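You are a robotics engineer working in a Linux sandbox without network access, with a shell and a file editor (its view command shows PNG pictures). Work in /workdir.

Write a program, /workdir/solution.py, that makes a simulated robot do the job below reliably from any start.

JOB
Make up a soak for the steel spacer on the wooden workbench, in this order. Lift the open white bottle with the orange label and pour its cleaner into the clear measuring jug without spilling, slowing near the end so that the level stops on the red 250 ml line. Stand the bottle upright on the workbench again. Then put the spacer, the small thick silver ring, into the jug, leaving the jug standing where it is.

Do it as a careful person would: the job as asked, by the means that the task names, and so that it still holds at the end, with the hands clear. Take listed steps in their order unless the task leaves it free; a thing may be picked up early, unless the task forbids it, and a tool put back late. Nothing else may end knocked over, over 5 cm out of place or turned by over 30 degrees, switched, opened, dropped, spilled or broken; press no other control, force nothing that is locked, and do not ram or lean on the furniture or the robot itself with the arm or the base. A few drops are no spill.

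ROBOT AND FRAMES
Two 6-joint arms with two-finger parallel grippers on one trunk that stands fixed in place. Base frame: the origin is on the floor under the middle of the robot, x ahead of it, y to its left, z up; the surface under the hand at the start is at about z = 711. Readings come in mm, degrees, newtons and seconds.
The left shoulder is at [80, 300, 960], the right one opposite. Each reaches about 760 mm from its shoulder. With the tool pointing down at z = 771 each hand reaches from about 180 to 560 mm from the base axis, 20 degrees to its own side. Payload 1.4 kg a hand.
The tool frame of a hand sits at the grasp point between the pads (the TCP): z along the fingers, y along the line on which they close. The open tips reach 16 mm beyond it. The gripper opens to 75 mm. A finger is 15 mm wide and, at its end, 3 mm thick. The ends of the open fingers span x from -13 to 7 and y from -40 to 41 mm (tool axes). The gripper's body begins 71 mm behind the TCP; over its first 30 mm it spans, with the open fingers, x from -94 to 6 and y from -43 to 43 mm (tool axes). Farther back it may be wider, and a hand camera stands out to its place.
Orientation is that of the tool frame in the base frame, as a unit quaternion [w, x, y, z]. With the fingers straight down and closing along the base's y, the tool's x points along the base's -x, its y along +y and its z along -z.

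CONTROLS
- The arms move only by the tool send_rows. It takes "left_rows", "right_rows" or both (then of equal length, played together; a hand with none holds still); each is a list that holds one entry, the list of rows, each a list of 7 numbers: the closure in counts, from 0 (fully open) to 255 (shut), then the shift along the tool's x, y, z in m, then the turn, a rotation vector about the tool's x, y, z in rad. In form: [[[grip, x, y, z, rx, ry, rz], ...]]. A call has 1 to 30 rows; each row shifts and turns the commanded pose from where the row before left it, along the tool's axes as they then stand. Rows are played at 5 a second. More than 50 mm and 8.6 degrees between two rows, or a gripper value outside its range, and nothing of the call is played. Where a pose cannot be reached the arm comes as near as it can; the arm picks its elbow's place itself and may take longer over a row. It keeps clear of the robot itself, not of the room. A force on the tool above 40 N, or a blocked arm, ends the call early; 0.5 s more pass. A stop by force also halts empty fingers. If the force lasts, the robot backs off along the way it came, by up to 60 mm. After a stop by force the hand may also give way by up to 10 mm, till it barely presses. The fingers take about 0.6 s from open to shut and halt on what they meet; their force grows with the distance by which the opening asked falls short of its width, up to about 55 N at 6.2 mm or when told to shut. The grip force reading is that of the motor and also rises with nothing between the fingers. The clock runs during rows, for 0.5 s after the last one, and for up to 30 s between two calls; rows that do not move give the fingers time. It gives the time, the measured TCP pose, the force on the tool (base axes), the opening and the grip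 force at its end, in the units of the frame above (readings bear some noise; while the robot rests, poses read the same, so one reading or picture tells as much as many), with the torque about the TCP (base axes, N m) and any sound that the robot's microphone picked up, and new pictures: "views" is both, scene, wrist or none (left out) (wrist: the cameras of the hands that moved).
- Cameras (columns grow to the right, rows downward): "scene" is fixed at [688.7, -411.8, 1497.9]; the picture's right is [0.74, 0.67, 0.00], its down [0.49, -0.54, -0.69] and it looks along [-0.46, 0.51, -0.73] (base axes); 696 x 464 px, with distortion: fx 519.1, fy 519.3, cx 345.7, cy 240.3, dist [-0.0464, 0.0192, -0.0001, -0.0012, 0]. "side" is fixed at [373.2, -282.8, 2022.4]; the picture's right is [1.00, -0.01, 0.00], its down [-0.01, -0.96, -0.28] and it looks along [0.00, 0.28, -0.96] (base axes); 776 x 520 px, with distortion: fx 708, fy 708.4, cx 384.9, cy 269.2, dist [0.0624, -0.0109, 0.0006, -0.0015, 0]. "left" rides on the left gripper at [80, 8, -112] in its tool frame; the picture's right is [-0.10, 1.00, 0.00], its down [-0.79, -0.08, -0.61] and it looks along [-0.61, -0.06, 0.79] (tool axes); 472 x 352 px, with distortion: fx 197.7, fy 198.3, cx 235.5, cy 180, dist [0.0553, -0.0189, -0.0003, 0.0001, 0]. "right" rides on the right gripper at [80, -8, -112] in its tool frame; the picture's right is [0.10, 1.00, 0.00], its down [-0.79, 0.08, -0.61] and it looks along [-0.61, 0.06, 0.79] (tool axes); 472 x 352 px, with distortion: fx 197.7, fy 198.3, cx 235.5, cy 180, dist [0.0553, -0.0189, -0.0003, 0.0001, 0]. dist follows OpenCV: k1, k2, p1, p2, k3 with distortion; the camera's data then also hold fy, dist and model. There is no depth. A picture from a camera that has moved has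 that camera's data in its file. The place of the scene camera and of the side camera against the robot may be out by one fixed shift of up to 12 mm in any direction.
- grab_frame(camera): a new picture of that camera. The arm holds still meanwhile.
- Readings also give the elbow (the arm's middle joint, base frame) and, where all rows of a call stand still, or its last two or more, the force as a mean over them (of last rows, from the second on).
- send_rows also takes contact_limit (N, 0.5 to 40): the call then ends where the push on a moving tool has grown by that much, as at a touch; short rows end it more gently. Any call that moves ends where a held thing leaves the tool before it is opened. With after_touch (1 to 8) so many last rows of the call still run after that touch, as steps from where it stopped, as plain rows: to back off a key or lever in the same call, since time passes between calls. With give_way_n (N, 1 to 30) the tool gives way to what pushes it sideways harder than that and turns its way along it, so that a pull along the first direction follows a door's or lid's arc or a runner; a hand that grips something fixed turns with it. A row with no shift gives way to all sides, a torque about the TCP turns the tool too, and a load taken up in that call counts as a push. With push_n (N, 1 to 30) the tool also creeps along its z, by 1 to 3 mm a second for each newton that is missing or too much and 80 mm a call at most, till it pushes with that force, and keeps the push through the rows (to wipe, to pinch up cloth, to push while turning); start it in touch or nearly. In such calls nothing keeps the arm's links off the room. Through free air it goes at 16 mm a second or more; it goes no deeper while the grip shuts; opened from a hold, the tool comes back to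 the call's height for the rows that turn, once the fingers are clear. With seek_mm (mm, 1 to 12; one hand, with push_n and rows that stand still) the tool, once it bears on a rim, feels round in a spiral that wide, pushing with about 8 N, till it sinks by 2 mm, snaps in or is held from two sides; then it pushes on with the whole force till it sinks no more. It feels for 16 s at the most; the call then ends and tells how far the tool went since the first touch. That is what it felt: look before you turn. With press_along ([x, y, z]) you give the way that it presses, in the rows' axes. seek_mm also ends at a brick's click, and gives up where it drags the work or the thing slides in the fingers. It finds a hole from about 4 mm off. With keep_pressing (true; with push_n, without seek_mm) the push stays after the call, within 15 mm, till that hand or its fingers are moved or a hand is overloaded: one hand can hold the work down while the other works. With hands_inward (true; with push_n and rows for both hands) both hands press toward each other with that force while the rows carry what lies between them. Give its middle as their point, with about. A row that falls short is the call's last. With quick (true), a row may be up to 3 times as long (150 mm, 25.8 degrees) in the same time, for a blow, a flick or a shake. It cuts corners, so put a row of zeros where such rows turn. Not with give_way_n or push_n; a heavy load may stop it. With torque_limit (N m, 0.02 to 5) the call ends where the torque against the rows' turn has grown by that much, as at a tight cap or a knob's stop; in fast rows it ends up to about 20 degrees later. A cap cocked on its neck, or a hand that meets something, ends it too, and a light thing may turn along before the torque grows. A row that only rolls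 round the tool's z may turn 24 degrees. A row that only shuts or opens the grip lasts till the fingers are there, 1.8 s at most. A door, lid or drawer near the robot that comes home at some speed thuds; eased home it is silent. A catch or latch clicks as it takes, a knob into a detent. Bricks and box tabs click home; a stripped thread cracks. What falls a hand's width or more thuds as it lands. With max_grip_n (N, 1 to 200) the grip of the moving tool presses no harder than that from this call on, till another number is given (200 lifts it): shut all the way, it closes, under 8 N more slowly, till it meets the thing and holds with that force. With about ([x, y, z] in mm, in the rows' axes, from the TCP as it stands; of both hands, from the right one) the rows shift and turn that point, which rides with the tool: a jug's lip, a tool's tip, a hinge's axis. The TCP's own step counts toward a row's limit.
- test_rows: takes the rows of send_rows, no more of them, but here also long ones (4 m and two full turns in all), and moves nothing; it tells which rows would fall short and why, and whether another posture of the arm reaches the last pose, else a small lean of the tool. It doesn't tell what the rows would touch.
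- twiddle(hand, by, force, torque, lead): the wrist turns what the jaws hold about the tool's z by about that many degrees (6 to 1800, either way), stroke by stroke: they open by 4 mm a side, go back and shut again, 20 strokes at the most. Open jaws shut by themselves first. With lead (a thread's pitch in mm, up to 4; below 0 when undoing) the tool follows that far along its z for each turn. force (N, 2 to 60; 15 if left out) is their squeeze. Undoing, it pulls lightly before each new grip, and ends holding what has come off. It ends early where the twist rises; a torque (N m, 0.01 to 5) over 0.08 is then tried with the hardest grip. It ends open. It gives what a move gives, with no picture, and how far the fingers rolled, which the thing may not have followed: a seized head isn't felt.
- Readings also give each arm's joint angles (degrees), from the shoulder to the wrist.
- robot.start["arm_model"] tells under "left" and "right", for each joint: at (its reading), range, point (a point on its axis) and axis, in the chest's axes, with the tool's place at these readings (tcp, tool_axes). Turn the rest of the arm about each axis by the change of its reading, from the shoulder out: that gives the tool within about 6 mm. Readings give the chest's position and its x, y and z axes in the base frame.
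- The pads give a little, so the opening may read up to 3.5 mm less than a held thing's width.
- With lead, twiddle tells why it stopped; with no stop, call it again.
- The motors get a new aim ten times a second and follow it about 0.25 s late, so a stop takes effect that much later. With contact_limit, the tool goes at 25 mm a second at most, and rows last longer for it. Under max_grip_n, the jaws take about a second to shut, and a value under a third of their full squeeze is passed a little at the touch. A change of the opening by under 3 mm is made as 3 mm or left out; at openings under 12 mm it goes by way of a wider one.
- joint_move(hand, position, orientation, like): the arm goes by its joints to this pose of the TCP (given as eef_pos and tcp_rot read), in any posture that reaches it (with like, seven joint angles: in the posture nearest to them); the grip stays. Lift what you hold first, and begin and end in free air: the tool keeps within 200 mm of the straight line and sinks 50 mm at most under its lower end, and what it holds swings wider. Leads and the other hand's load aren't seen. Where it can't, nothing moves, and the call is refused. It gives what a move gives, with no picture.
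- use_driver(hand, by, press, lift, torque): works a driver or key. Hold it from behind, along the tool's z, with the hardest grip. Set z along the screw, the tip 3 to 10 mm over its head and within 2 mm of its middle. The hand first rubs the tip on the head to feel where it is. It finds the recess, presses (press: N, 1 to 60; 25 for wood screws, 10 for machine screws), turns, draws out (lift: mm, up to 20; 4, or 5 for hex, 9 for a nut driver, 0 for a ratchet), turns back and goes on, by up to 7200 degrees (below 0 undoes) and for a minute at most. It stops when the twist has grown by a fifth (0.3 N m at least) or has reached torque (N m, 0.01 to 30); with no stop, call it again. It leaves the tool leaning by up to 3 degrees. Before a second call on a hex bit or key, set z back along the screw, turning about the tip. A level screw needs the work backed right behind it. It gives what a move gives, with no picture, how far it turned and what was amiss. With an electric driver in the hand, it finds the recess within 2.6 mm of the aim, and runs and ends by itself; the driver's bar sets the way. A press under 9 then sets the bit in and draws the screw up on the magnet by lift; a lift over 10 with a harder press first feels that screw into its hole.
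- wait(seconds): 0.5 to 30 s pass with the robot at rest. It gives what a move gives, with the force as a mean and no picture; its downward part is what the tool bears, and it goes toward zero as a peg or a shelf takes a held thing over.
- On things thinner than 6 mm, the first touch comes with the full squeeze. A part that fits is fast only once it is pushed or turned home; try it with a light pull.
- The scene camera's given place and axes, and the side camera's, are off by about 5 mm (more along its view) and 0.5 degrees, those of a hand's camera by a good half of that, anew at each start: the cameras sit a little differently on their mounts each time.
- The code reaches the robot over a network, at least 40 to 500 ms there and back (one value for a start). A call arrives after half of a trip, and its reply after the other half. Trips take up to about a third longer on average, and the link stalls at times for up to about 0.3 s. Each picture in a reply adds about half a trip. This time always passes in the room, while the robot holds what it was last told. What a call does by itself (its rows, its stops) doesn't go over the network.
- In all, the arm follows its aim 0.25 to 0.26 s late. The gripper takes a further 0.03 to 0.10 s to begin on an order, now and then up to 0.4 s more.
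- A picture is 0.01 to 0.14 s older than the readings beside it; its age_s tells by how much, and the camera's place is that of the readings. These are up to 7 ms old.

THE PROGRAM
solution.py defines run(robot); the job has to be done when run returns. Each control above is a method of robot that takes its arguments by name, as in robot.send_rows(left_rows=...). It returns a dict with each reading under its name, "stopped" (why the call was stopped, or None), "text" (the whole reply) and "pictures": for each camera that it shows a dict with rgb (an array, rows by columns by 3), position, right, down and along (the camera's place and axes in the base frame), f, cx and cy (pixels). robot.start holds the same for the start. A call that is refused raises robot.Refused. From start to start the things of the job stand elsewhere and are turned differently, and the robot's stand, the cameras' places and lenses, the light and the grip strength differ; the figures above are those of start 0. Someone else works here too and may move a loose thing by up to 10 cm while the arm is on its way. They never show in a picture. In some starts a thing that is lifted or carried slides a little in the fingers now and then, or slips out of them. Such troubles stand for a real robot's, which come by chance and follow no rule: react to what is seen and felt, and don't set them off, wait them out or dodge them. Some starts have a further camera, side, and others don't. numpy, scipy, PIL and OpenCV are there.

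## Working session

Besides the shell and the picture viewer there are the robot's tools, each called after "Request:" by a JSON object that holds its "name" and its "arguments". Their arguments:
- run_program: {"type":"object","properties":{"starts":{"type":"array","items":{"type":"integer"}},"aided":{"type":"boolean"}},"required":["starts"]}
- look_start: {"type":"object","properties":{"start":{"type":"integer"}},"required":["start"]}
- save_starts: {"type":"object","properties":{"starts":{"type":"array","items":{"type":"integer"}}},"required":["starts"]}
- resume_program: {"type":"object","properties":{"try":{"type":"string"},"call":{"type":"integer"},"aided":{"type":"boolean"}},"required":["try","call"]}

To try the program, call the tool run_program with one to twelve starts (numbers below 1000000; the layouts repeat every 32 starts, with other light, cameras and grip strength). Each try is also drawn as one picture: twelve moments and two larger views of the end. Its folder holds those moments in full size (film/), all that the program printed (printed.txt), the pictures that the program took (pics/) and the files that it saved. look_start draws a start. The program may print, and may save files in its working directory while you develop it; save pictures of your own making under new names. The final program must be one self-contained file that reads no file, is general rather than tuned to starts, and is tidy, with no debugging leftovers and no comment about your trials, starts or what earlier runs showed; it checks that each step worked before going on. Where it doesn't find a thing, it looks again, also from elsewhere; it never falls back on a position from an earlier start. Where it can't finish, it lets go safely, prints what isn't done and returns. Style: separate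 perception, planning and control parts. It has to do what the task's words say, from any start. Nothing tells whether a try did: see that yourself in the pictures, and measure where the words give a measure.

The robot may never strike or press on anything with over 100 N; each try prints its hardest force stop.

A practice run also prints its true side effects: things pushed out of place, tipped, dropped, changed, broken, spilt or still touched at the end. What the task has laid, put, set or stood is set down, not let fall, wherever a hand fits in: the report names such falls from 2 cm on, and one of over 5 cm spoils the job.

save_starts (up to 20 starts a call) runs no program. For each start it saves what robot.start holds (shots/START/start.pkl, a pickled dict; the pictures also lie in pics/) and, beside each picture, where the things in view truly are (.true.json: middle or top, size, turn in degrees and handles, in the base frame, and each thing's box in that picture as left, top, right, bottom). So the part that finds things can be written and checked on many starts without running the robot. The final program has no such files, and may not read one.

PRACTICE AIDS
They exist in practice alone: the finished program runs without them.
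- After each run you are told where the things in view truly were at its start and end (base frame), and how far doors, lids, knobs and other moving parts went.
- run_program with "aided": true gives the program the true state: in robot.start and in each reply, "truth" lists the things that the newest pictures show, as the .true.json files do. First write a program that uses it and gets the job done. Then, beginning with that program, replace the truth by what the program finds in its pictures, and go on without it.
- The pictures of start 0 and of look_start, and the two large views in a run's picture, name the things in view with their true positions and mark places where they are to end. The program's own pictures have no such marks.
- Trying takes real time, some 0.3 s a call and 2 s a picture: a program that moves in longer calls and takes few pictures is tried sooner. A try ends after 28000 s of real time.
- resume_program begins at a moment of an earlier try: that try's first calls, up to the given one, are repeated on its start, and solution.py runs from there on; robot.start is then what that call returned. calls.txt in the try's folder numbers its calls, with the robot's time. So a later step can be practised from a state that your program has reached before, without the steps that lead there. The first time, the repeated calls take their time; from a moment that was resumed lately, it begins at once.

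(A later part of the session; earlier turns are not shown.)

Request:
{"name": "run_program", "arguments": {"starts": [222,223,224,225,226,227,228,229,230,231,232,233]}}

```text
start 222: the program ran to its end; ended at 228 s after 242 calls; force stops 0; side effects: none; picture: runs/045_start222/film.png
truly, at the start (base frame, mm): bath cleaner bottle middle [400.0, -147.0, 835.0], turned -148.0 degrees; measuring jug middle [495.0, 42.0, 783.0], turned 97.0 degrees; wooden workbench top [710.0, -87.0, 711.0], turned -90.0 degrees; thick steel spacer middle [530.0, 188.0, 720.0], turned 83.0 degrees; lid middle [550.0, -380.0, 723.0], turned -90.0 degrees; red bar bush middle [660.0, -260.0, 733.0], turned -90.0 degrees; red bar bush middle [670.0, -350.0, 733.0], turned -90.0 degrees; red test probe middle [650.0, 503.0, 722.0], turned 90.0 degrees; two-core probe lead middle [718.0, 343.0, 714.0]; vice jaw middle [360.0, -670.0, 781.0], slid to 0.0 (shut 0.0, open 80.0); long end link nut middle [650.0, 45.0, 759.0], turned -90.0 degrees; short end link nut middle [715.0, -110.0, 759.0], turned 90.0 degrees; long end link middle [650.0, -56.0, 742.0], turned -90.0 degrees; vice screw bar middle [285.0, -670.0, 757.0], turned to 0.0 degrees (shut 0.0, open 200.0); grease tub lid middle [780.0, -430.0, 760.0], turned -90.0 degrees; steel parts dish middle [640.0, -620.0, 732.0], turned -90.0 degrees
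truly, at the end (base frame, mm): bath cleaner bottle middle [411.0, -145.0, 835.0], turned -111.0 degrees; measuring jug middle [495.0, 42.0, 783.0], turned 97.0 degrees; wooden workbench top [710.0, -87.0, 711.0], turned -90.0 degrees; thick steel spacer middle [483.0, 35.0, 724.0], turned 142.0 degrees; vice jaw middle [360.0, -670.0, 781.0], slid to 0.0 (shut 0.0, open 80.0); vice screw bar middle [285.0, -670.0, 757.0], turned to 0.0 degrees (shut 0.0, open 200.0); lid middle [550.0, -380.0, 723.0], turned -90.0 degrees
truly, parts that move: vice jaw slides from 0 (shut) to 80 (open) mm: 0 at the start, 0 to 0 on the way, 0 at the end; vice screw bar turns from 0 (shut) to 200 (open) degrees: 0 at the start, 0 to 0 on the way, 0 at the end; parts bath run key slides from 0 (shut) to 2 (open) mm: -0 at the start, -0 to -0 on the way, -0 at the end; parts scale tare button slides from 0 (shut) to 2 (open) mm: -0 at the start, -0 to -0 on the way, -0 at the end; test supply power key slides from 0 (shut) to 2 (open) mm: -0 at the start, -0 to -0 on the way, -0 at the end
The jug holds 248 ml.

start 223: the program ran to its end; ended at 290 s after 241 calls; force stops 0; side effects: none; picture: runs/045_start223/film.png
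truly, at the start (base frame, mm): bath cleaner bottle middle [464.0, -206.0, 835.0], turned -39.0 degrees; measuring jug middle [507.0, 56.0, 783.0], turned -179.0 degrees; wooden workbench top [710.0, -137.0, 711.0], turned -90.0 degrees; thick steel spacer middle [535.0, 270.0, 720.0], turned -95.0 degrees; lid middle [550.0, -430.0, 723.0], turned -90.0 degrees; red bar bush middle [660.0, -310.0, 733.0], turned -90.0 degrees; red bar bush middle [670.0, -400.0, 733.0], turned -90.0 degrees; red test probe middle [650.0, 453.0, 722.0], turned 90.0 degrees; long end link middle [650.0, -106.0, 742.0], turned -90.0 degrees; two-core probe lead middle [718.0, 293.0, 714.0]; short end link nut middle [715.0, -160.0, 759.0], turned 90.0 degrees; long end link nut middle [650.0, -5.0, 759.0], turned -90.0 degrees; short end link middle [715.0, -84.0, 742.0], turned 90.0 degrees; vice jaw middle [360.0, -720.0, 781.0], slid to 0.0 (shut 0.0, open 80.0); grease tub lid middle [780.0, -480.0, 760.0], turned -90.0 degrees; test supply power key middle [805.0, 374.0, 738.0], slid to -0.0 (shut 0.0, open 2.0)
truly, at the end (base frame, mm): bath cleaner bottle middle [475.0, -205.0, 835.0], turned 47.0 degrees; measuring jug middle [507.0, 56.0, 783.0], turned -179.0 degrees; wooden workbench top [710.0, -137.0, 711.0], turned -90.0 degrees; thick steel spacer middle [518.0, 63.0, 724.0], turned -118.0 degrees; lid middle [550.0, -430.0, 723.0], turned -90.0 degrees; vice jaw middle [360.0, -720.0, 781.0], slid to 0.0 (shut 0.0, open 80.0); vice screw bar middle [285.0, -720.0, 757.0], turned to 0.0 degrees (shut 0.0, open 200.0)
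truly, parts that move: vice jaw slides from 0 (shut) to 80 (open) mm: 0 at the start, 0 to 0 on the way, 0 at the end; test supply power key slides from 0 (shut) to 2 (open) mm: -0 at the start, -0 to -0 on the way, -0 at the end; vice screw bar turns from 0 (shut) to 200 (open) degrees: 0 at the start, 0 to 0 on the way, 0 at the end; parts bath run key slides from 0 (shut) to 2 (open) mm: -0 at the start, -0 to -0 on the way, -0 at the end; parts scale tare button slides from 0 (shut) to 2 (open) mm: -0 at the start, -0 to -0 on the way, -0 at the end
The jug holds 258 ml.

start 224: the program ran to its end; ended at 339 s after 248 calls; force stops 0; side effects: none; picture: runs/045_start224/film.png
truly, at the start (base frame, mm): bath cleaner bottle middle [382.0, -142.0, 835.0], turned 149.0 degrees; measuring jug middle [417.0, 23.0, 783.0], turned 179.0 degrees; wooden workbench top [610.0, -87.0, 711.0], turned -90.0 degrees; thick steel spacer middle [435.0, 157.0, 720.0], turned -100.0 degrees; lid middle [450.0, -380.0, 723.0], turned -90.0 degrees; red bar bush middle [560.0, -260.0, 733.0], turned -90.0 degrees; red bar bush middle [570.0, -350.0, 733.0], turned -90.0 degrees; two-core probe lead middle [618.0, 343.0, 714.0]; red test probe middle [550.0, 503.0, 722.0], turned 90.0 degrees; short end link nut middle [615.0, -110.0, 759.0], turned 90.0 degrees; long end link nut middle [550.0, 45.0, 759.0], turned -90.0 degrees; grease tub lid middle [680.0, -430.0, 760.0], turned -90.0 degrees; long end link middle [550.0, -56.0, 742.0], turned -90.0 degrees; grease tub middle [680.0, -430.0, 736.0], turned -90.0 degrees; test supply power key middle [705.0, 424.0, 738.0], slid to -0.0 (shut 0.0, open 2.0); short end link middle [615.0, -34.0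, 742.0], turned 90.0 degrees
truly, at the end (base frame, mm): bath cleaner bottle middle [387.0, -138.0, 835.0], turned 76.0 degrees; measuring jug middle [417.0, 23.0, 783.0], turned 179.0 degrees; wooden workbench top [610.0, -87.0, 711.0], turned -90.0 degrees; thick steel spacer middle [416.0, 33.0, 724.0], turned -44.0 degrees; lid middle [450.0, -380.0, 723.0], turned -90.0 degrees; vice jaw middle [260.0, -670.0, 781.0], slid to 0.0 (shut 0.0, open 80.0); vice screw bar middle [185.0, -670.0, 757.0], turned to 0.0 degrees (shut 0.0, open 200.0); red test probe middle [550.0, 503.0, 722.0], turned 90.0 degrees; red bar bush middle [570.0, -350.0, 733.0], turned -90.0 degrees; red bar bush middle [560.0, -260.0, 733.0], turned -90.0 degrees; steel parts dish middle [540.0, -620.0, 732.0], turned -90.0 degrees; two-core probe lead middle [618.0, 343.0, 714.0]
truly, parts that move: test supply power key slides from 0 (shut) to 2 (open) mm: -0 at the start, -0 to -0 on the way, -0 at the end; vice jaw slides from 0 (shut) to 80 (open) mm: 0 at the start, 0 to 0 on the way, 0 at the end; vice screw bar turns from 0 (shut) to 200 (open) degrees: 0 at the start, 0 to 0 on the way, 0 at the end; parts scale tare button slides from 0 (shut) to 2 (open) mm: -0 at the start, -0 to -0 on the way, -0 at the end; parts bath run key slides from 0 (shut) to 2 (open) mm: -0 at the start, -0 to -0 on the way, -0 at the end
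The jug holds 250 ml.

start 225: the program ran to its end; ended at 248 s after 267 calls; force stops 0; side effects: none; picture: runs/045_start225/film.png
truly, at the start (base frame, mm): bath cleaner bottle middle [345.0, -172.0, 835.0], turned 132.0 degrees; measuring jug middle [429.0, 64.0, 783.0], turned -72.0 degrees; wooden workbench top [660.0, -87.0, 711.0], turned -90.0 degrees; thick steel spacer middle [548.0, 218.0, 720.0], turned -32.0 degrees; lid middle [500.0, -380.0, 723.0], turned -90.0 degrees; red bar bush middle [610.0, -260.0, 733.0], turned -90.0 degrees; red bar bush middle [620.0, -350.0, 733.0], turned -90.0 degrees; two-core probe lead middle [668.0, 343.0, 714.0]; red test probe middle [600.0, 503.0, 722.0], turned 90.0 degrees; short end link nut middle [665.0, -110.0, 759.0], turned 90.0 degrees; long end link nut middle [600.0, 45.0, 759.0], turned -90.0 degrees; long end link middle [600.0, -56.0, 742.0], turned -90.0 degrees; grease tub lid middle [730.0, -430.0, 760.0], turned -90.0 degrees; grease tub middle [730.0, -430.0, 736.0], turned -90.0 degrees; vice jaw middle [310.0, -670.0, 781.0], slid to 0.0 (shut 0.0, open 80.0); short end link middle [665.0, -34.0, 742.0], turned 90.0 degrees
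truly, at the end (base frame, mm): bath cleaner bottle middle [352.0, -167.0, 835.0], turned 74.0 degrees; measuring jug middle [429.0, 64.0, 783.0], turned -71.0 degrees; wooden workbench top [660.0, -87.0, 711.0], turned -90.0 degrees; thick steel spacer middle [412.0, 85.0, 724.0], turned -27.0 degrees; vice jaw middle [310.0, -670.0, 781.0], slid to 0.0 (shut 0.0, open 80.0); lid middle [500.0, -380.0, 723.0], turned -90.0 degrees; vice screw bar middle [235.0, -670.0, 757.0], turned to 0.0 degrees (shut 0.0, open 200.0); red bar bush middle [620.0, -350.0, 733.0], turned -90.0 degrees; red test probe middle [600.0, 503.0, 722.0], turned 90.0 degrees; red bar bush middle [610.0, -260.0, 733.0], turned -90.0 degrees
truly, parts that move: vice jaw slides from 0 (shut) to 80 (open) mm: 0 at the start, 0 to 0 on the way, 0 at the end; vice screw bar turns from 0 (shut) to 200 (open) degrees: 0 at the start, 0 to 0 on the way, 0 at the end; test supply power key slides from 0 (shut) to 2 (open) mm: -0 at the start, -0 to -0 on the way, -0 at the end; parts scale tare button slides from 0 (shut) to 2 (open) mm: -0 at the start, -0 to -0 on the way, -0 at the end; parts bath run key slides from 0 (shut) to 2 (open) mm: -0 at the start, -0 to -0 on the way, -0 at the end
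The jug holds 245 ml.

start 226: the program ran to its end; ended at 237 s after 248 calls; force stops 0; side effects: none; picture: runs/045_start226/film.png
truly, at the start (base frame, mm): bath cleaner bottle middle [434.0, -171.0, 835.0], turned -30.0 degrees; measuring jug middle [500.0, 44.0, 783.0], turned 96.0 degrees; wooden workbench top [660.0, -87.0, 711.0], turned -90.0 degrees; thick steel spacer middle [368.0, 201.0, 720.0], turned -40.0 degrees; lid middle [500.0, -380.0, 723.0], turned -90.0 degrees; red bar bush middle [610.0, -260.0, 733.0], turned -90.0 degrees; red bar bush middle [620.0, -350.0, 733.0], turned -90.0 degrees; two-core probe lead middle [668.0, 343.0, 714.0]; red test probe middle [600.0, 503.0, 722.0], turned 90.0 degrees; long end link nut middle [600.0, 45.0, 759.0], turned -90.0 degrees; short end link nut middle [665.0, -110.0, 759.0], turned 90.0 degrees; long end link middle [600.0, -56.0, 742.0], turned -90.0 degrees; grease tub lid middle [730.0, -430.0, 760.0], turned -90.0 degrees; grease tub middle [730.0, -430.0, 736.0], turned -90.0 degrees; vice jaw middle [310.0, -670.0, 781.0], slid to 0.0 (shut 0.0, open 80.0); short end link middle [665.0, -34.0, 742.0], turned 90.0 degrees
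truly, at the end (base frame, mm): bath cleaner bottle middle [445.0, -170.0, 835.0], turned 59.0 degrees; measuring jug middle [500.0, 44.0, 783.0], turned 96.0 degrees; wooden workbench top [660.0, -87.0, 711.0], turned -90.0 degrees; thick steel spacer middle [499.0, 29.0, 724.0], turned -45.0 degrees; vice jaw middle [310.0, -670.0, 781.0], slid to 0.0 (shut 0.0, open 80.0); lid middle [500.0, -380.0, 723.0], turned -90.0 degrees; vice screw bar middle [235.0, -670.0, 757.0], turned to 0.0 degrees (shut 0.0, open 200.0); red test probe middle [600.0, 503.0, 722.0], turned 90.0 degrees; red bar bush middle [620.0, -350.0, 733.0], turned -90.0 degrees; red bar bush middle [610.0, -260.0, 733.0], turned -90.0 degrees
truly, parts that move: vice jaw slides from 0 (shut) to 80 (open) mm: 0 at the start, 0 to 0 on the way, 0 at the end; vice screw bar turns from 0 (shut) to 200 (open) degrees: 0 at the start, 0 to 0 on the way, 0 at the end; test supply power key slides from 0 (shut) to 2 (open) mm: -0 at the start, -0 to -0 on the way, -0 at the end; parts scale tare button slides from 0 (shut) to 2 (open) mm: -0 at the start, -0 to -0 on the way, -0 at the end; parts bath run key slides from 0 (shut) to 2 (open) mm: -0 at the start, -0 to -0 on the way, -0 at the end
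The jug holds 251 ml.

start 227: the program ran to its end; ended at 228 s after 245 calls; force stops 0; side effects: none; picture: runs/045_start227/film.png
truly, at the start (base frame, mm): bath cleaner bottle middle [373.0, -251.0, 835.0], turned -70.0 degrees; measuring jug middle [499.0, -67.0, 783.0], turned -84.0 degrees; wooden workbench top [660.0, -87.0, 711.0], turned -90.0 degrees; thick steel spacer middle [518.0, 134.0, 720.0], turned 75.0 degrees; lid middle [500.0, -380.0, 723.0], turned -90.0 degrees; red bar bush middle [610.0, -260.0, 733.0], turned -90.0 degrees; red bar bush middle [620.0, -350.0, 733.0], turned -90.0 degrees; short end link nut middle [665.0, -110.0, 759.0], turned 90.0 degrees; grease tub lid middle [730.0, -430.0, 760.0], turned -90.0 degrees; grease tub middle [730.0, -430.0, 736.0], turned -90.0 degrees; long end link middle [600.0, -56.0, 742.0], turned -90.0 degrees; two-core probe lead middle [668.0, 343.0, 714.0]; red test probe middle [600.0, 503.0, 722.0], turned 90.0 degrees; short end link middle [665.0, -34.0, 742.0], turned 90.0 degrees; parts bath run key middle [789.0, -178.0, 741.0], slid to -0.0 (shut 0.0, open 2.0); long end link nut middle [600.0, 45.0, 759.0], turned -90.0 degrees
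truly, at the end (base frame, mm): bath cleaner bottle middle [379.0, -251.0, 835.0], turned -127.0 degrees; measuring jug middle [499.0, -67.0, 783.0], turned -84.0 degrees; wooden workbench top [660.0, -87.0, 711.0], turned -90.0 degrees; thick steel spacer middle [504.0, -62.0, 724.0], turned 40.0 degrees; vice jaw middle [310.0, -670.0, 781.0], slid to 0.0 (shut 0.0, open 80.0); lid middle [500.0, -380.0, 723.0], turned -90.0 degrees; vice screw bar middle [235.0, -670.0, 757.0], turned to 0.0 degrees (shut 0.0, open 200.0); red test probe middle [600.0, 503.0, 722.0], turned 90.0 degrees; red bar bush middle [620.0, -350.0, 733.0], turned -90.0 degrees; red bar bush middle [610.0, -260.0, 733.0], turned -90.0 degrees
truly, parts that move: parts bath run key slides from 0 (shut) to 2 (open) mm: -0 at the start, -0 to -0 on the way, -0 at the end; vice jaw slides from 0 (shut) to 80 (open) mm: 0 at the start, 0 to 0 on the way, 0 at the end; vice screw bar turns from 0 (shut) to 200 (open) degrees: 0 at the start, 0 to 0 on the way, 0 at the end; parts scale tare button slides from 0 (shut) to 2 (open) mm: -0 at the start, -0 to -0 on the way, -0 at the end; test supply power key slides from 0 (shut) to 2 (open) mm: -0 at the start, -0 to -0 on the way, -0 at the end
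The jug holds 250 ml.

start 228: the program ran to its end; ended at 258 s after 226 calls; force stops 0; side effects: none; picture: runs/045_start228/film.png
truly, at the start (base frame, mm): bath cleaner bottle middle [407.0, -195.0, 835.0], turned -136.0 degrees; measuring jug middle [462.0, 96.0, 783.0], turned -68.0 degrees; wooden workbench top [660.0, -87.0, 711.0], turned -90.0 degrees; thick steel spacer middle [481.0, 318.0, 720.0], turned -97.0 degrees; lid middle [500.0, -380.0, 723.0], turned -90.0 degrees; red bar bush middle [610.0, -260.0, 733.0], turned -90.0 degrees; red bar bush middle [620.0, -350.0, 733.0], turned -90.0 degrees; two-core probe lead middle [668.0, 343.0, 714.0]; red test probe middle [600.0, 503.0, 722.0], turned 90.0 degrees; long end link nut middle [600.0, 45.0, 759.0], turned -90.0 degrees; short end link nut middle [665.0, -110.0, 759.0], turned 90.0 degrees; long end link middle [600.0, -56.0, 742.0], turned -90.0 degrees; grease tub lid middle [730.0, -430.0, 760.0], turned -90.0 degrees; grease tub middle [730.0, -430.0, 736.0], turned -90.0 degrees; vice jaw middle [310.0, -670.0, 781.0], slid to 0.0 (shut 0.0, open 80.0); short end link middle [665.0, -34.0, 742.0], turned 90.0 degrees
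truly, at the end (base frame, mm): bath cleaner bottle middle [426.0, -189.0, 835.0], turned -136.0 degrees; measuring jug middle [462.0, 96.0, 783.0], turned -68.0 degrees; wooden workbench top [660.0, -87.0, 711.0], turned -90.0 degrees; thick steel spacer middle [460.0, 114.0, 724.0], turned -125.0 degrees; vice jaw middle [310.0, -670.0, 781.0], slid to 0.0 (shut 0.0, open 80.0); lid middle [500.0, -380.0, 723.0], turned -90.0 degrees; vice screw bar middle [235.0, -670.0, 757.0], turned to 0.0 degrees (shut 0.0, open 200.0); red test probe middle [600.0, 503.0, 722.0], turned 90.0 degrees; red bar bush middle [620.0, -350.0, 733.0], turned -90.0 degrees; red bar bush middle [610.0, -260.0, 733.0], turned -90.0 degrees
truly, parts that move: vice jaw slides from 0 (shut) to 80 (open) mm: 0 at the start, 0 to 0 on the way, 0 at the end; vice screw bar turns from 0 (shut) to 200 (open) degrees: 0 at the start, 0 to 0 on the way, 0 at the end; test supply power key slides from 0 (shut) to 2 (open) mm: -0 at the start, -0 to -0 on the way, -0 at the end; parts scale tare button slides from 0 (shut) to 2 (open) mm: -0 at the start, -0 to -0 on the way, -0 at the end; parts bath run key slides from 0 (shut) to 2 (open) mm: -0 at the start, -0 to -0 on the way, -0 at the end
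The jug holds 249 ml.

start 229: the program ran to its end; ended at 239 s after 240 calls; force stops 0; side effects: none; picture: runs/045_start229/film.png
truly, at the start (base frame, mm): bath cleaner bottle middle [471.0, -285.0, 835.0], turned 173.0 degrees; measuring jug middle [505.0, 28.0, 783.0], turned 148.0 degrees; wooden workbench top [710.0, -87.0, 711.0], turned -90.0 degrees; thick steel spacer middle [466.0, 252.0, 720.0], turned -171.0 degrees; lid middle [550.0, -380.0, 723.0], turned -90.0 degrees; red test probe middle [650.0, 503.0, 722.0], turned 90.0 degrees; two-core probe lead middle [718.0, 343.0, 714.0]; long end link nut middle [650.0, 45.0, 759.0], turned -90.0 degrees; red bar bush middle [660.0, -260.0, 733.0], turned -90.0 degrees; vice jaw middle [360.0, -670.0, 781.0], slid to 0.0 (shut 0.0, open 80.0); vice screw bar middle [285.0, -670.0, 757.0], turned to 0.0 degrees (shut 0.0, open 200.0); red bar bush middle [670.0, -350.0, 733.0], turned -90.0 degrees
truly, at the end (base frame, mm): bath cleaner bottle middle [481.0, -288.0, 835.0], turned -141.0 degrees; measuring jug middle [505.0, 28.0, 783.0], turned 148.0 degrees; wooden workbench top [710.0, -87.0, 711.0], turned -90.0 degrees; thick steel spacer middle [516.0, 20.0, 724.0], turned 161.0 degrees; vice jaw middle [360.0, -670.0, 781.0], slid to 0.0 (shut 0.0, open 80.0); vice screw bar middle [285.0, -670.0, 757.0], turned to 0.0 degrees (shut 0.0, open 200.0); lid middle [550.0, -380.0, 723.0], turned -90.0 degrees
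truly, parts that move: vice jaw slides from 0 (shut) to 80 (open) mm: 0 at the start, 0 to 0 on the way, 0 at the end; vice screw bar turns from 0 (shut) to 200 (open) degrees: 0 at the start, 0 to 0 on the way, 0 at the end; parts bath run key slides from 0 (shut) to 2 (open) mm: -0 at the start, -0 to -0 on the way, -0 at the end; parts scale tare button slides from 0 (shut) to 2 (open) mm: -0 at the start, -0 to -0 on the way, -0 at the end; test supply power key slides from 0 (shut) to 2 (open) mm: -0 at the start, -0 to -0 on the way, -0 at the end
The jug holds 246 ml.

start 230: the program ran to its end; ended at 255 s after 247 calls; force stops 0; side effects: none; picture: runs/045_start230/film.png
truly, at the start (base frame, mm): bath cleaner bottle middle [456.0, -252.0, 835.0], turned -130.0 degrees; measuring jug middle [520.0, 43.0, 783.0], turned 70.0 degrees; wooden workbench top [710.0, -37.0, 711.0], turned -90.0 degrees; thick steel spacer middle [573.0, 332.0, 720.0], turned 80.0 degrees; lid middle [550.0, -330.0, 723.0], turned -90.0 degrees; vice jaw middle [360.0, -620.0, 781.0], slid to 0.0 (shut 0.0, open 80.0); vice screw bar middle [285.0, -620.0, 757.0], turned to 0.0 degrees (shut 0.0, open 200.0); long end link nut middle [650.0, 95.0, 759.0], turned -90.0 degrees; two-core probe lead middle [718.0, 393.0, 714.0]; red test probe middle [650.0, 553.0, 722.0], turned 90.0 degrees; red bar bush middle [670.0, -300.0, 733.0], turned -90.0 degrees; red bar bush middle [660.0, -210.0, 733.0], turned -90.0 degrees; long end link middle [650.0, -6.0, 742.0], turned -90.0 degrees
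truly, at the end (base frame, mm): bath cleaner bottle middle [476.0, -253.0, 835.0], turned -136.0 degrees; measuring jug middle [520.0, 43.0, 783.0], turned 70.0 degrees; wooden workbench top [710.0, -37.0, 711.0], turned -90.0 degrees; thick steel spacer middle [517.0, 27.0, 724.0], turned 51.0 degrees; vice jaw middle [360.0, -620.0, 781.0], slid to 0.0 (shut 0.0, open 80.0); vice screw bar middle [285.0, -620.0, 757.0], turned to 0.0 degrees (shut 0.0, open 200.0); lid middle [550.0, -330.0, 723.0], turned -90.0 degrees
truly, parts that move: vice jaw slides from 0 (shut) to 80 (open) mm: 0 at the start, 0 to 0 on the way, 0 at the end; vice screw bar turns from 0 (shut) to 200 (open) degrees: 0 at the start, 0 to 0 on the way, 0 at the end; parts scale tare button slides from 0 (shut) to 2 (open) mm: -0 at the start, -0 to -0 on the way, -0 at the end; parts bath run key slides from 0 (shut) to 2 (open) mm: -0 at the start, -0 to -0 on the way, -0 at the end; test supply power key slides from 0 (shut) to 2 (open) mm: -0 at the start, -0 to -0 on the way, -0 at the end
The jug holds 244 ml.
Starting the step again: a move ended early (stopped in row 3 (left hand): the held thing left the tool; the commanded pose is now the measured one).

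start 231: the program ran to its end; ended at 282 s after 233 calls; force stops 0; side effects: none; picture: runs/045_start231/film.png
truly, at the start (base frame, mm): bath cleaner bottle middle [414.0, -273.0, 835.0], turned 147.0 degrees; measuring jug middle [435.0, 44.0, 783.0], turned -105.0 degrees; wooden workbench top [660.0, -87.0, 711.0], turned -90.0 degrees; thick steel spacer middle [393.0, 198.0, 720.0], turned -124.0 degrees; lid middle [500.0, -380.0, 723.0], turned -90.0 degrees; red bar bush middle [610.0, -260.0, 733.0], turned -90.0 degrees; red bar bush middle [620.0, -350.0, 733.0], turned -90.0 degrees; short end link nut middle [665.0, -110.0, 759.0], turned 90.0 degrees; grease tub lid middle [730.0, -430.0, 760.0], turned -90.0 degrees; grease tub middle [730.0, -430.0, 736.0], turned -90.0 degrees; long end link middle [600.0, -56.0, 742.0], turned -90.0 degrees; two-core probe lead middle [668.0, 343.0, 714.0]; red test probe middle [600.0, 503.0, 722.0], turned 90.0 degrees; short end link middle [665.0, -34.0, 742.0], turned 90.0 degrees; parts bath run key middle [789.0, -178.0, 741.0], slid to -0.0 (shut 0.0, open 2.0); long end link nut middle [600.0, 45.0, 759.0], turned -90.0 degrees
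truly, at the end (base frame, mm): bath cleaner bottle middle [421.0, -272.0, 835.0], turned -128.0 degrees; measuring jug middle [435.0, 44.0, 783.0], turned -105.0 degrees; wooden workbench top [660.0, -87.0, 711.0], turned -90.0 degrees; thick steel spacer middle [431.0, 71.0, 724.0], turned -75.0 degrees; vice jaw middle [310.0, -670.0, 781.0], slid to 0.0 (shut 0.0, open 80.0); lid middle [500.0, -380.0, 723.0], turned -90.0 degrees; vice screw bar middle [235.0, -670.0, 757.0], turned to 0.0 degrees (shut 0.0, open 200.0); red test probe middle [600.0, 503.0, 722.0], turned 90.0 degrees; red bar bush middle [620.0, -350.0, 733.0], turned -90.0 degrees; red bar bush middle [610.0, -260.0, 733.0], turned -90.0 degrees
truly, parts that move: parts bath run key slides from 0 (shut) to 2 (open) mm: -0 at the start, -0 to -0 on the way, -0 at the end; vice jaw slides from 0 (shut) to 80 (open) mm: 0 at the start, 0 to 0 on the way, 0 at the end; vice screw bar turns from 0 (shut) to 200 (open) degrees: 0 at the start, 0 to 0 on the way, 0 at the end; test supply power key slides from 0 (shut) to 2 (open) mm: -0 at the start, -0 to -0 on the way, -0 at the end; parts scale tare button slides from 0 (shut) to 2 (open) mm: -0 at the start, -0 to -0 on the way, -0 at the end
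The jug holds 251 ml.

start 232: the program ran to its end; ended at 332 s after 265 calls; force stops 0; side effects: none; picture: runs/045_start232/film.png
truly, at the start (base frame, mm): bath cleaner bottle middle [461.0, -157.0, 835.0], turned 138.0 degrees; measuring jug middle [526.0, 91.0, 783.0], turned 70.0 degrees; wooden workbench top [710.0, -87.0, 711.0], turned -90.0 degrees; thick steel spacer middle [426.0, 237.0, 720.0], turned 23.0 degrees; lid middle [550.0, -380.0, 723.0], turned -90.0 degrees; red bar bush middle [660.0, -260.0, 733.0], turned -90.0 degrees; red bar bush middle [670.0, -350.0, 733.0], turned -90.0 degrees; red test probe middle [650.0, 503.0, 722.0], turned 90.0 degrees; two-core probe lead middle [718.0, 343.0, 714.0]; long end link nut middle [650.0, 45.0, 759.0], turned -90.0 degrees; vice jaw middle [360.0, -670.0, 781.0], slid to 0.0 (shut 0.0, open 80.0); short end link nut middle [715.0, -110.0, 759.0], turned 90.0 degrees; long end link middle [650.0, -56.0, 742.0], turned -90.0 degrees; grease tub lid middle [780.0, -430.0, 760.0], turned -90.0 degrees; grease tub middle [780.0, -430.0, 736.0], turned -90.0 degrees; steel parts dish middle [640.0, -620.0, 732.0], turned -90.0 degrees
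truly, at the end (base frame, mm): bath cleaner bottle middle [469.0, -158.0, 835.0], turned 66.0 degrees; measuring jug middle [526.0, 91.0, 783.0], turned 70.0 degrees; wooden workbench top [710.0, -87.0, 711.0], turned -90.0 degrees; thick steel spacer middle [517.0, 77.0, 724.0], turned 53.0 degrees; vice jaw middle [360.0, -670.0, 781.0], slid to 0.0 (shut 0.0, open 80.0); vice screw bar middle [285.0, -670.0, 757.0], turned to 0.0 degrees (shut 0.0, open 200.0); lid middle [550.0, -380.0, 723.0], turned -90.0 degrees
truly, parts that move: vice jaw slides from 0 (shut) to 80 (open) mm: 0 at the start, 0 to 0 on the way, 0 at the end; vice screw bar turns from 0 (shut) to 200 (open) degrees: 0 at the start, 0 to 0 on the way, 0 at the end; parts bath run key slides from 0 (shut) to 2 (open) mm: -0 at the start, -0 to -0 on the way, -0 at the end; parts scale tare button slides from 0 (shut) to 2 (open) mm: -0 at the start, -0 to -0 on the way, -0 at the end; test supply power key slides from 0 (shut) to 2 (open) mm: -0 at the start, -0 to -0 on the way, -0 at the end
The jug holds 249 ml.
Starting the step again: a move ended early (stopped in row 5 (left hand): the held thing left the tool; the commanded pose is now the measured one).

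start 233: the program ran to its end; ended at 308 s after 317 calls; force stops 0; side effects: none; picture: runs/045_start233/film.png
truly, at the start (base frame, mm): bath cleaner bottle middle [337.0, -278.0, 835.0], turned -116.0 degrees; measuring jug middle [460.0, 33.0, 783.0], turned -21.0 degrees; wooden workbench top [660.0, -137.0, 711.0], turned -90.0 degrees; thick steel spacer middle [403.0, 172.0, 720.0], turned 21.0 degrees; lid middle [500.0, -430.0, 723.0], turned -90.0 degrees; red bar bush middle [610.0, -310.0, 733.0], turned -90.0 degrees; red bar bush middle [620.0, -400.0, 733.0], turned -90.0 degrees; red test probe middle [600.0, 453.0, 722.0], turned 90.0 degrees; two-core probe lead middle [668.0, 293.0, 714.0]; short end link nut middle [665.0, -160.0, 759.0], turned 90.0 degrees; long end link middle [600.0, -106.0, 742.0], turned -90.0 degrees; short end link middle [665.0, -84.0, 742.0], turned 90.0 degrees; long end link nut middle [600.0, -5.0, 759.0], turned -90.0 degrees; test supply power key middle [755.0, 374.0, 738.0], slid to -0.0 (shut 0.0, open 2.0); grease tub lid middle [730.0, -480.0, 760.0], turned -90.0 degrees; grease tub middle [730.0, -480.0, 736.0], turned -90.0 degrees
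truly, at the end (base frame, mm): bath cleaner bottle middle [343.0, -278.0, 835.0], turned -135.0 degrees; measuring jug middle [460.0, 33.0, 783.0], turned -21.0 degrees; wooden workbench top [660.0, -137.0, 711.0], turned -90.0 degrees; thick steel spacer middle [427.0, 50.0, 724.0], turned 60.0 degrees; lid middle [500.0, -430.0, 723.0], turned -90.0 degrees; vice jaw middle [310.0, -720.0, 781.0], slid to 0.0 (shut 0.0, open 80.0); vice screw bar middle [235.0, -720.0, 757.0], turned to 0.0 degrees (shut 0.0, open 200.0); red test probe middle [600.0, 453.0, 722.0], turned 90.0 degrees; red bar bush middle [620.0, -400.0, 733.0], turned -90.0 degrees; red bar bush middle [610.0, -310.0, 733.0], turned -90.0 degrees
truly, parts that move: test supply power key slides from 0 (shut) to 2 (open) mm: -0 at the start, -0 to -0 on the way, -0 at the end; vice jaw slides from 0 (shut) to 80 (open) mm: 0 at the start, 0 to 0 on the way, 0 at the end; vice screw bar turns from 0 (shut) to 200 (open) degrees: 0 at the start, 0 to 0 on the way, 0 at the end; parts scale tare button slides from 0 (shut) to 2 (open) mm: -0 at the start, -0 to -0 on the way, -0 at the end; parts bath run key slides from 0 (shut) to 2 (open) mm: -0 at the start, -0 to -0 on the way, -0 at the end
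Starting the step again: the bottle does not turn its flat sides to the fingers.
The jug holds 247 ml.
```

```bash
cd /workdir/dev; cat t75.py; echo ------; cat t90.py; echo -----; python t75.py 045; for s in 230 232 233; do echo "== $s"; cat ../runs/045_start$s/printed.txt; done
```

```text
# first / last side picture round the jug for whole batches (works without logs)
from data import *;G=mod('a_geo','b_see','c_plan');globals().update(G)
import os
ims=[]
for pre in sys.argv[1].split(','):
  for d in sorted(glob.glob(f'/workdir/runs/{pre}_*'),key=lambda d:int(d.split('start')[-1])):
    s=int(d.split('start')[-1]); T=poses(truth(s%32))
    cam='side' if len(glob.glob(d+'/pics/*_side.png'))>1 else 'scene'
    f=sorted(glob.glob(d+f'/pics/*_{cam}.png'),key=lambda f:int(f.split('/')[-1].split('_')[0]))[-1]
    j=f[:-4]+'.json'
    p=json.load(open(j if os.path.exists(j) else d+f'/pics/000_{cam}.json'));p={k:(np.array(v) if isinstance(v,list) else v) for k,v in p.items()}
    p['rgb']=cv2.imread(f)[:,:,::-1].copy();P=Picture(p,True)
    c=P.project(apply(inv(P.pose),T['jug'][:3,3])).astype(int)
    im=np.pad(p['rgb'],((90,90),(90,90),(0,0)))[c[1]+20:c[1]+160,c[0]+20:c[0]+160]
    ims.append(tag(cv2.resize(im,None,fx=1.5,fy=1.5,interpolation=cv2.INTER_CUBIC),d.split('/')[-1].replace('start',''),.5))
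sheet(ims,7,'/workdir/v/a.png')
------
"""calm level against the red mark, without logs: the wall unwrapped from the left camera's pictures after the pour"""
from data import *;G=mod('a_geo','b_see','c_plan');globals().update(G)
import os
def rd(f):
    p=json.load(open(f[:-4]+'.json'));p={k:(np.array(v) if isinstance(v,list) else v) for k,v in p.items()};p['rgb']=cv2.imread(f)[:,:,::-1].copy();return p
ims=[];raw=[]
for pre in sys.argv[1].split(','):
  for d in sorted(glob.glob(f'/workdir/runs/{pre}_*'),key=lambda d:int(d.split('start')[-1])):
    s=int(d.split('start')[-1]);calls=[l.split()[-1] for l in open(d+'/calls.txt') if l.split() and l.split()[0].isdigit()]
    fs=[f for f in sorted(glob.glob(d+'/pics/*.png'),key=lambda f:int(f.split('/')[-1].split('_')[0])) if not f.split('/')[-1].startswith('000')]
    F=dict(zip([i for i,c in enumerate(calls) if c=='grab_frame'],fs))
    W=[i for i,c in enumerate(calls) if c=='wait' and all(F.get(i+k,'').endswith('left.png') for k in(1,2,3))]
    if not W: print(s,'no calm pictures');continue
    ps=[rd(F[W[-1]+k]) for k in(1,2,3)];rgb=np.mean([p['rgb'].astype(np.float32) for p in ps],0);P=Picture(ps[0],False)
    J=poses(truth(s%32))['jug'];g=Gauge(P,J,Jug(Pool(36)))
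    (place,level),q=best_of(g._fit_pool(P,*x) for x in g._guesses(P));seen=g._seen(P,place);eye=inv(seen)[:3,3]
    z=np.arange(60,15,-.25)[:,None];an=heading(eye)+np.arange(-75,75,.5)[None];n=an.shape[1]
    px=P.project(apply(seen,Loft([4,145],[48,48+.078*141]).surface(z,an))).astype(np.float32);U=cv2.remap(rgb,px,None,cv2.INTER_CUBIC)
    red=U[...,0]-U[...,1];red=red-cv2.blur(red,(1,41));band=cv2.blur(red,(31,3))[60:130];r,c=np.unravel_index(band.argmax(),band.shape)
    prof=np.maximum(red[60+r-16:60+r+17,max(c-20,0):c+20].mean(1),0)**2;zr=prof@z[60+r-16:60+r+17,0]/prof.sum()
    B=cv2.blur(U.sum(-1),(15,1));st=B[:-4]-B[4:];zz=z[2:-2,0];cols=np.arange(35,n-35,6)
    zw=np.array([zz[70+st[70:115,k].argmax()] for k in cols]);ok=abs(cols-c)>28;A=np.c_[np.ones(len(cols)),cols/100]
    for _ in range(4):
        co=np.linalg.lstsq(A[ok],zw[ok],rcond=None)[0];ok=(abs(cols-c)>28)&(abs(zw-A@co)<max(.6,1.5*np.median(abs(zw-A@co))))
    w=co@[1,c/100];said=[l.split()[3] for l in open(d+'/printed.txt') if 'jug holds' in l][-1]
    print(s,'said',said,'fit q %.2f'%q,'| red %.1f water %.1f diff %+.1f mm'%(zr,w,w-zr),'redness %.0f at %.0f deg from the handle axis'%(band.max(),wrap(an[0,c])),'facing %.0f'%wrap(heading(eye)))
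    ims.append(tag((255*(np.clip(U,0,255)/255.)**0.7).astype(np.uint8),'%d: %s'%(s,said)))
sheet(ims,4,'/workdir/v/a.png',1.15)
-----
== 230
The jug holds 244 ml.
Starting the step again: a move ended early (stopped in row 3 (left hand): the held thing left the tool; the commanded pose is now the measured one).
== 232
The jug holds 249 ml.
Starting the step again: a move ended early (stopped in row 5 (left hand): the held thing left the tool; the commanded pose is now the measured one).
== 233
Starting the step again: the bottle does not turn its flat sides to the fingers.
The jug holds 247 ml.
```

View /workdir/v/a.png

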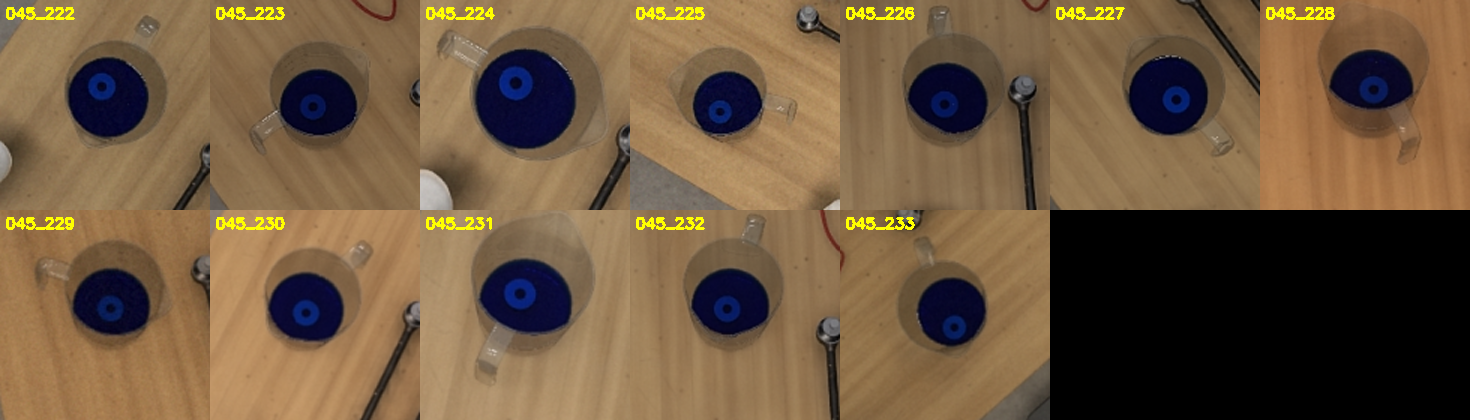

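View /workdir/runs/045_start233/film.png

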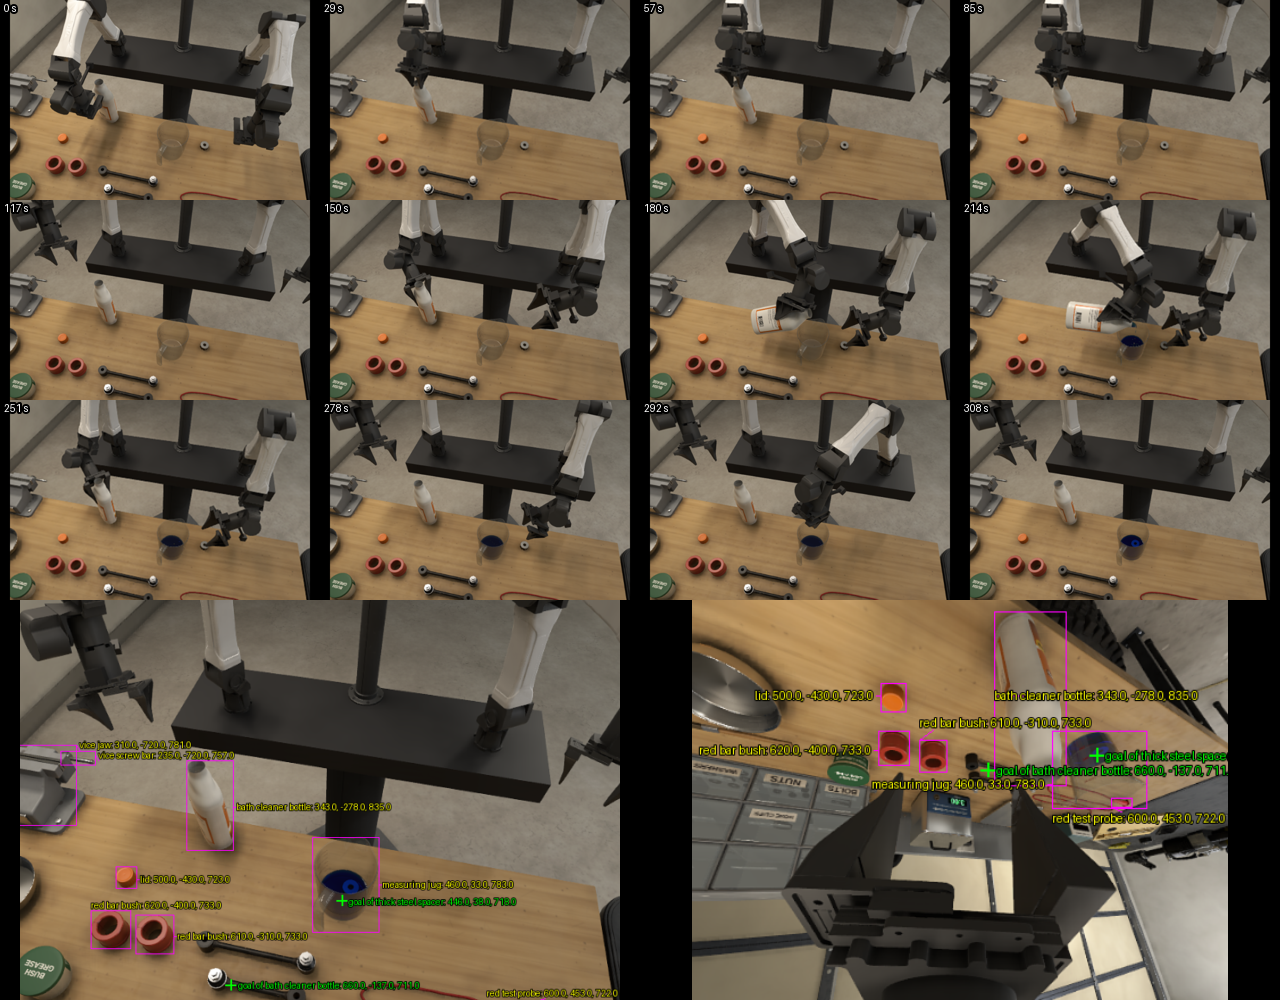

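```bash
cd /workdir/dev; python t90.py 045; cp /workdir/v/a.png /workdir/v/lev045.png
```

```text
222 said 248 fit q 0.47 | red 45.9 water 35.8 diff -10.1 mm redness 4 at 62 deg from the handle axis facing 8
223 said 258 fit q 0.42 | red 36.6 water 37.0 diff +0.4 mm redness 14 at -106 deg from the handle axis facing -78
224 said 250 fit q 0.36 | red 36.9 water 36.6 diff -0.3 mm redness 12 at -105 deg from the handle axis facing -75
225 said 245 fit q 0.51 | red 45.9 water 35.9 diff -10.0 mm redness 3 at -131 deg from the handle axis facing 177
226 said 251 fit q 0.44 | red 46.9 water 36.5 diff -10.4 mm redness 2 at -48 deg from the handle axis facing 8
227 said 250 fit q 0.49 | red 44.4 water 36.3 diff -8.1 mm redness 3 at -110 deg from the handle axis facing -175
228 said 249 fit q 0.42 | red 46.6 water 36.1 diff -10.5 mm redness 3 at -134 deg from the handle axis facing 171
229 said 246 fit q 0.47 | red 35.8 water 35.3 diff -0.6 mm redness 9 at -88 deg from the handle axis facing -46
230 said 244 fit q 0.45 | red 45.3 water 34.9 diff -10.4 mm redness 5 at -17 deg from the handle axis facing 33
231 said 251 fit q 0.47 | red 36.1 water 35.8 diff -0.2 mm redness 13 at -98 deg from the handle axis facing -152
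232 said 249 fit q 0.45 | red 46.4 water 36.2 diff -10.2 mm redness 3 at 92 deg from the handle axis facing 34
233 said 247 fit q 0.45 | red 45.4 water 35.3 diff -10.0 mm redness 4 at 73 deg from the handle axis facing 125
```

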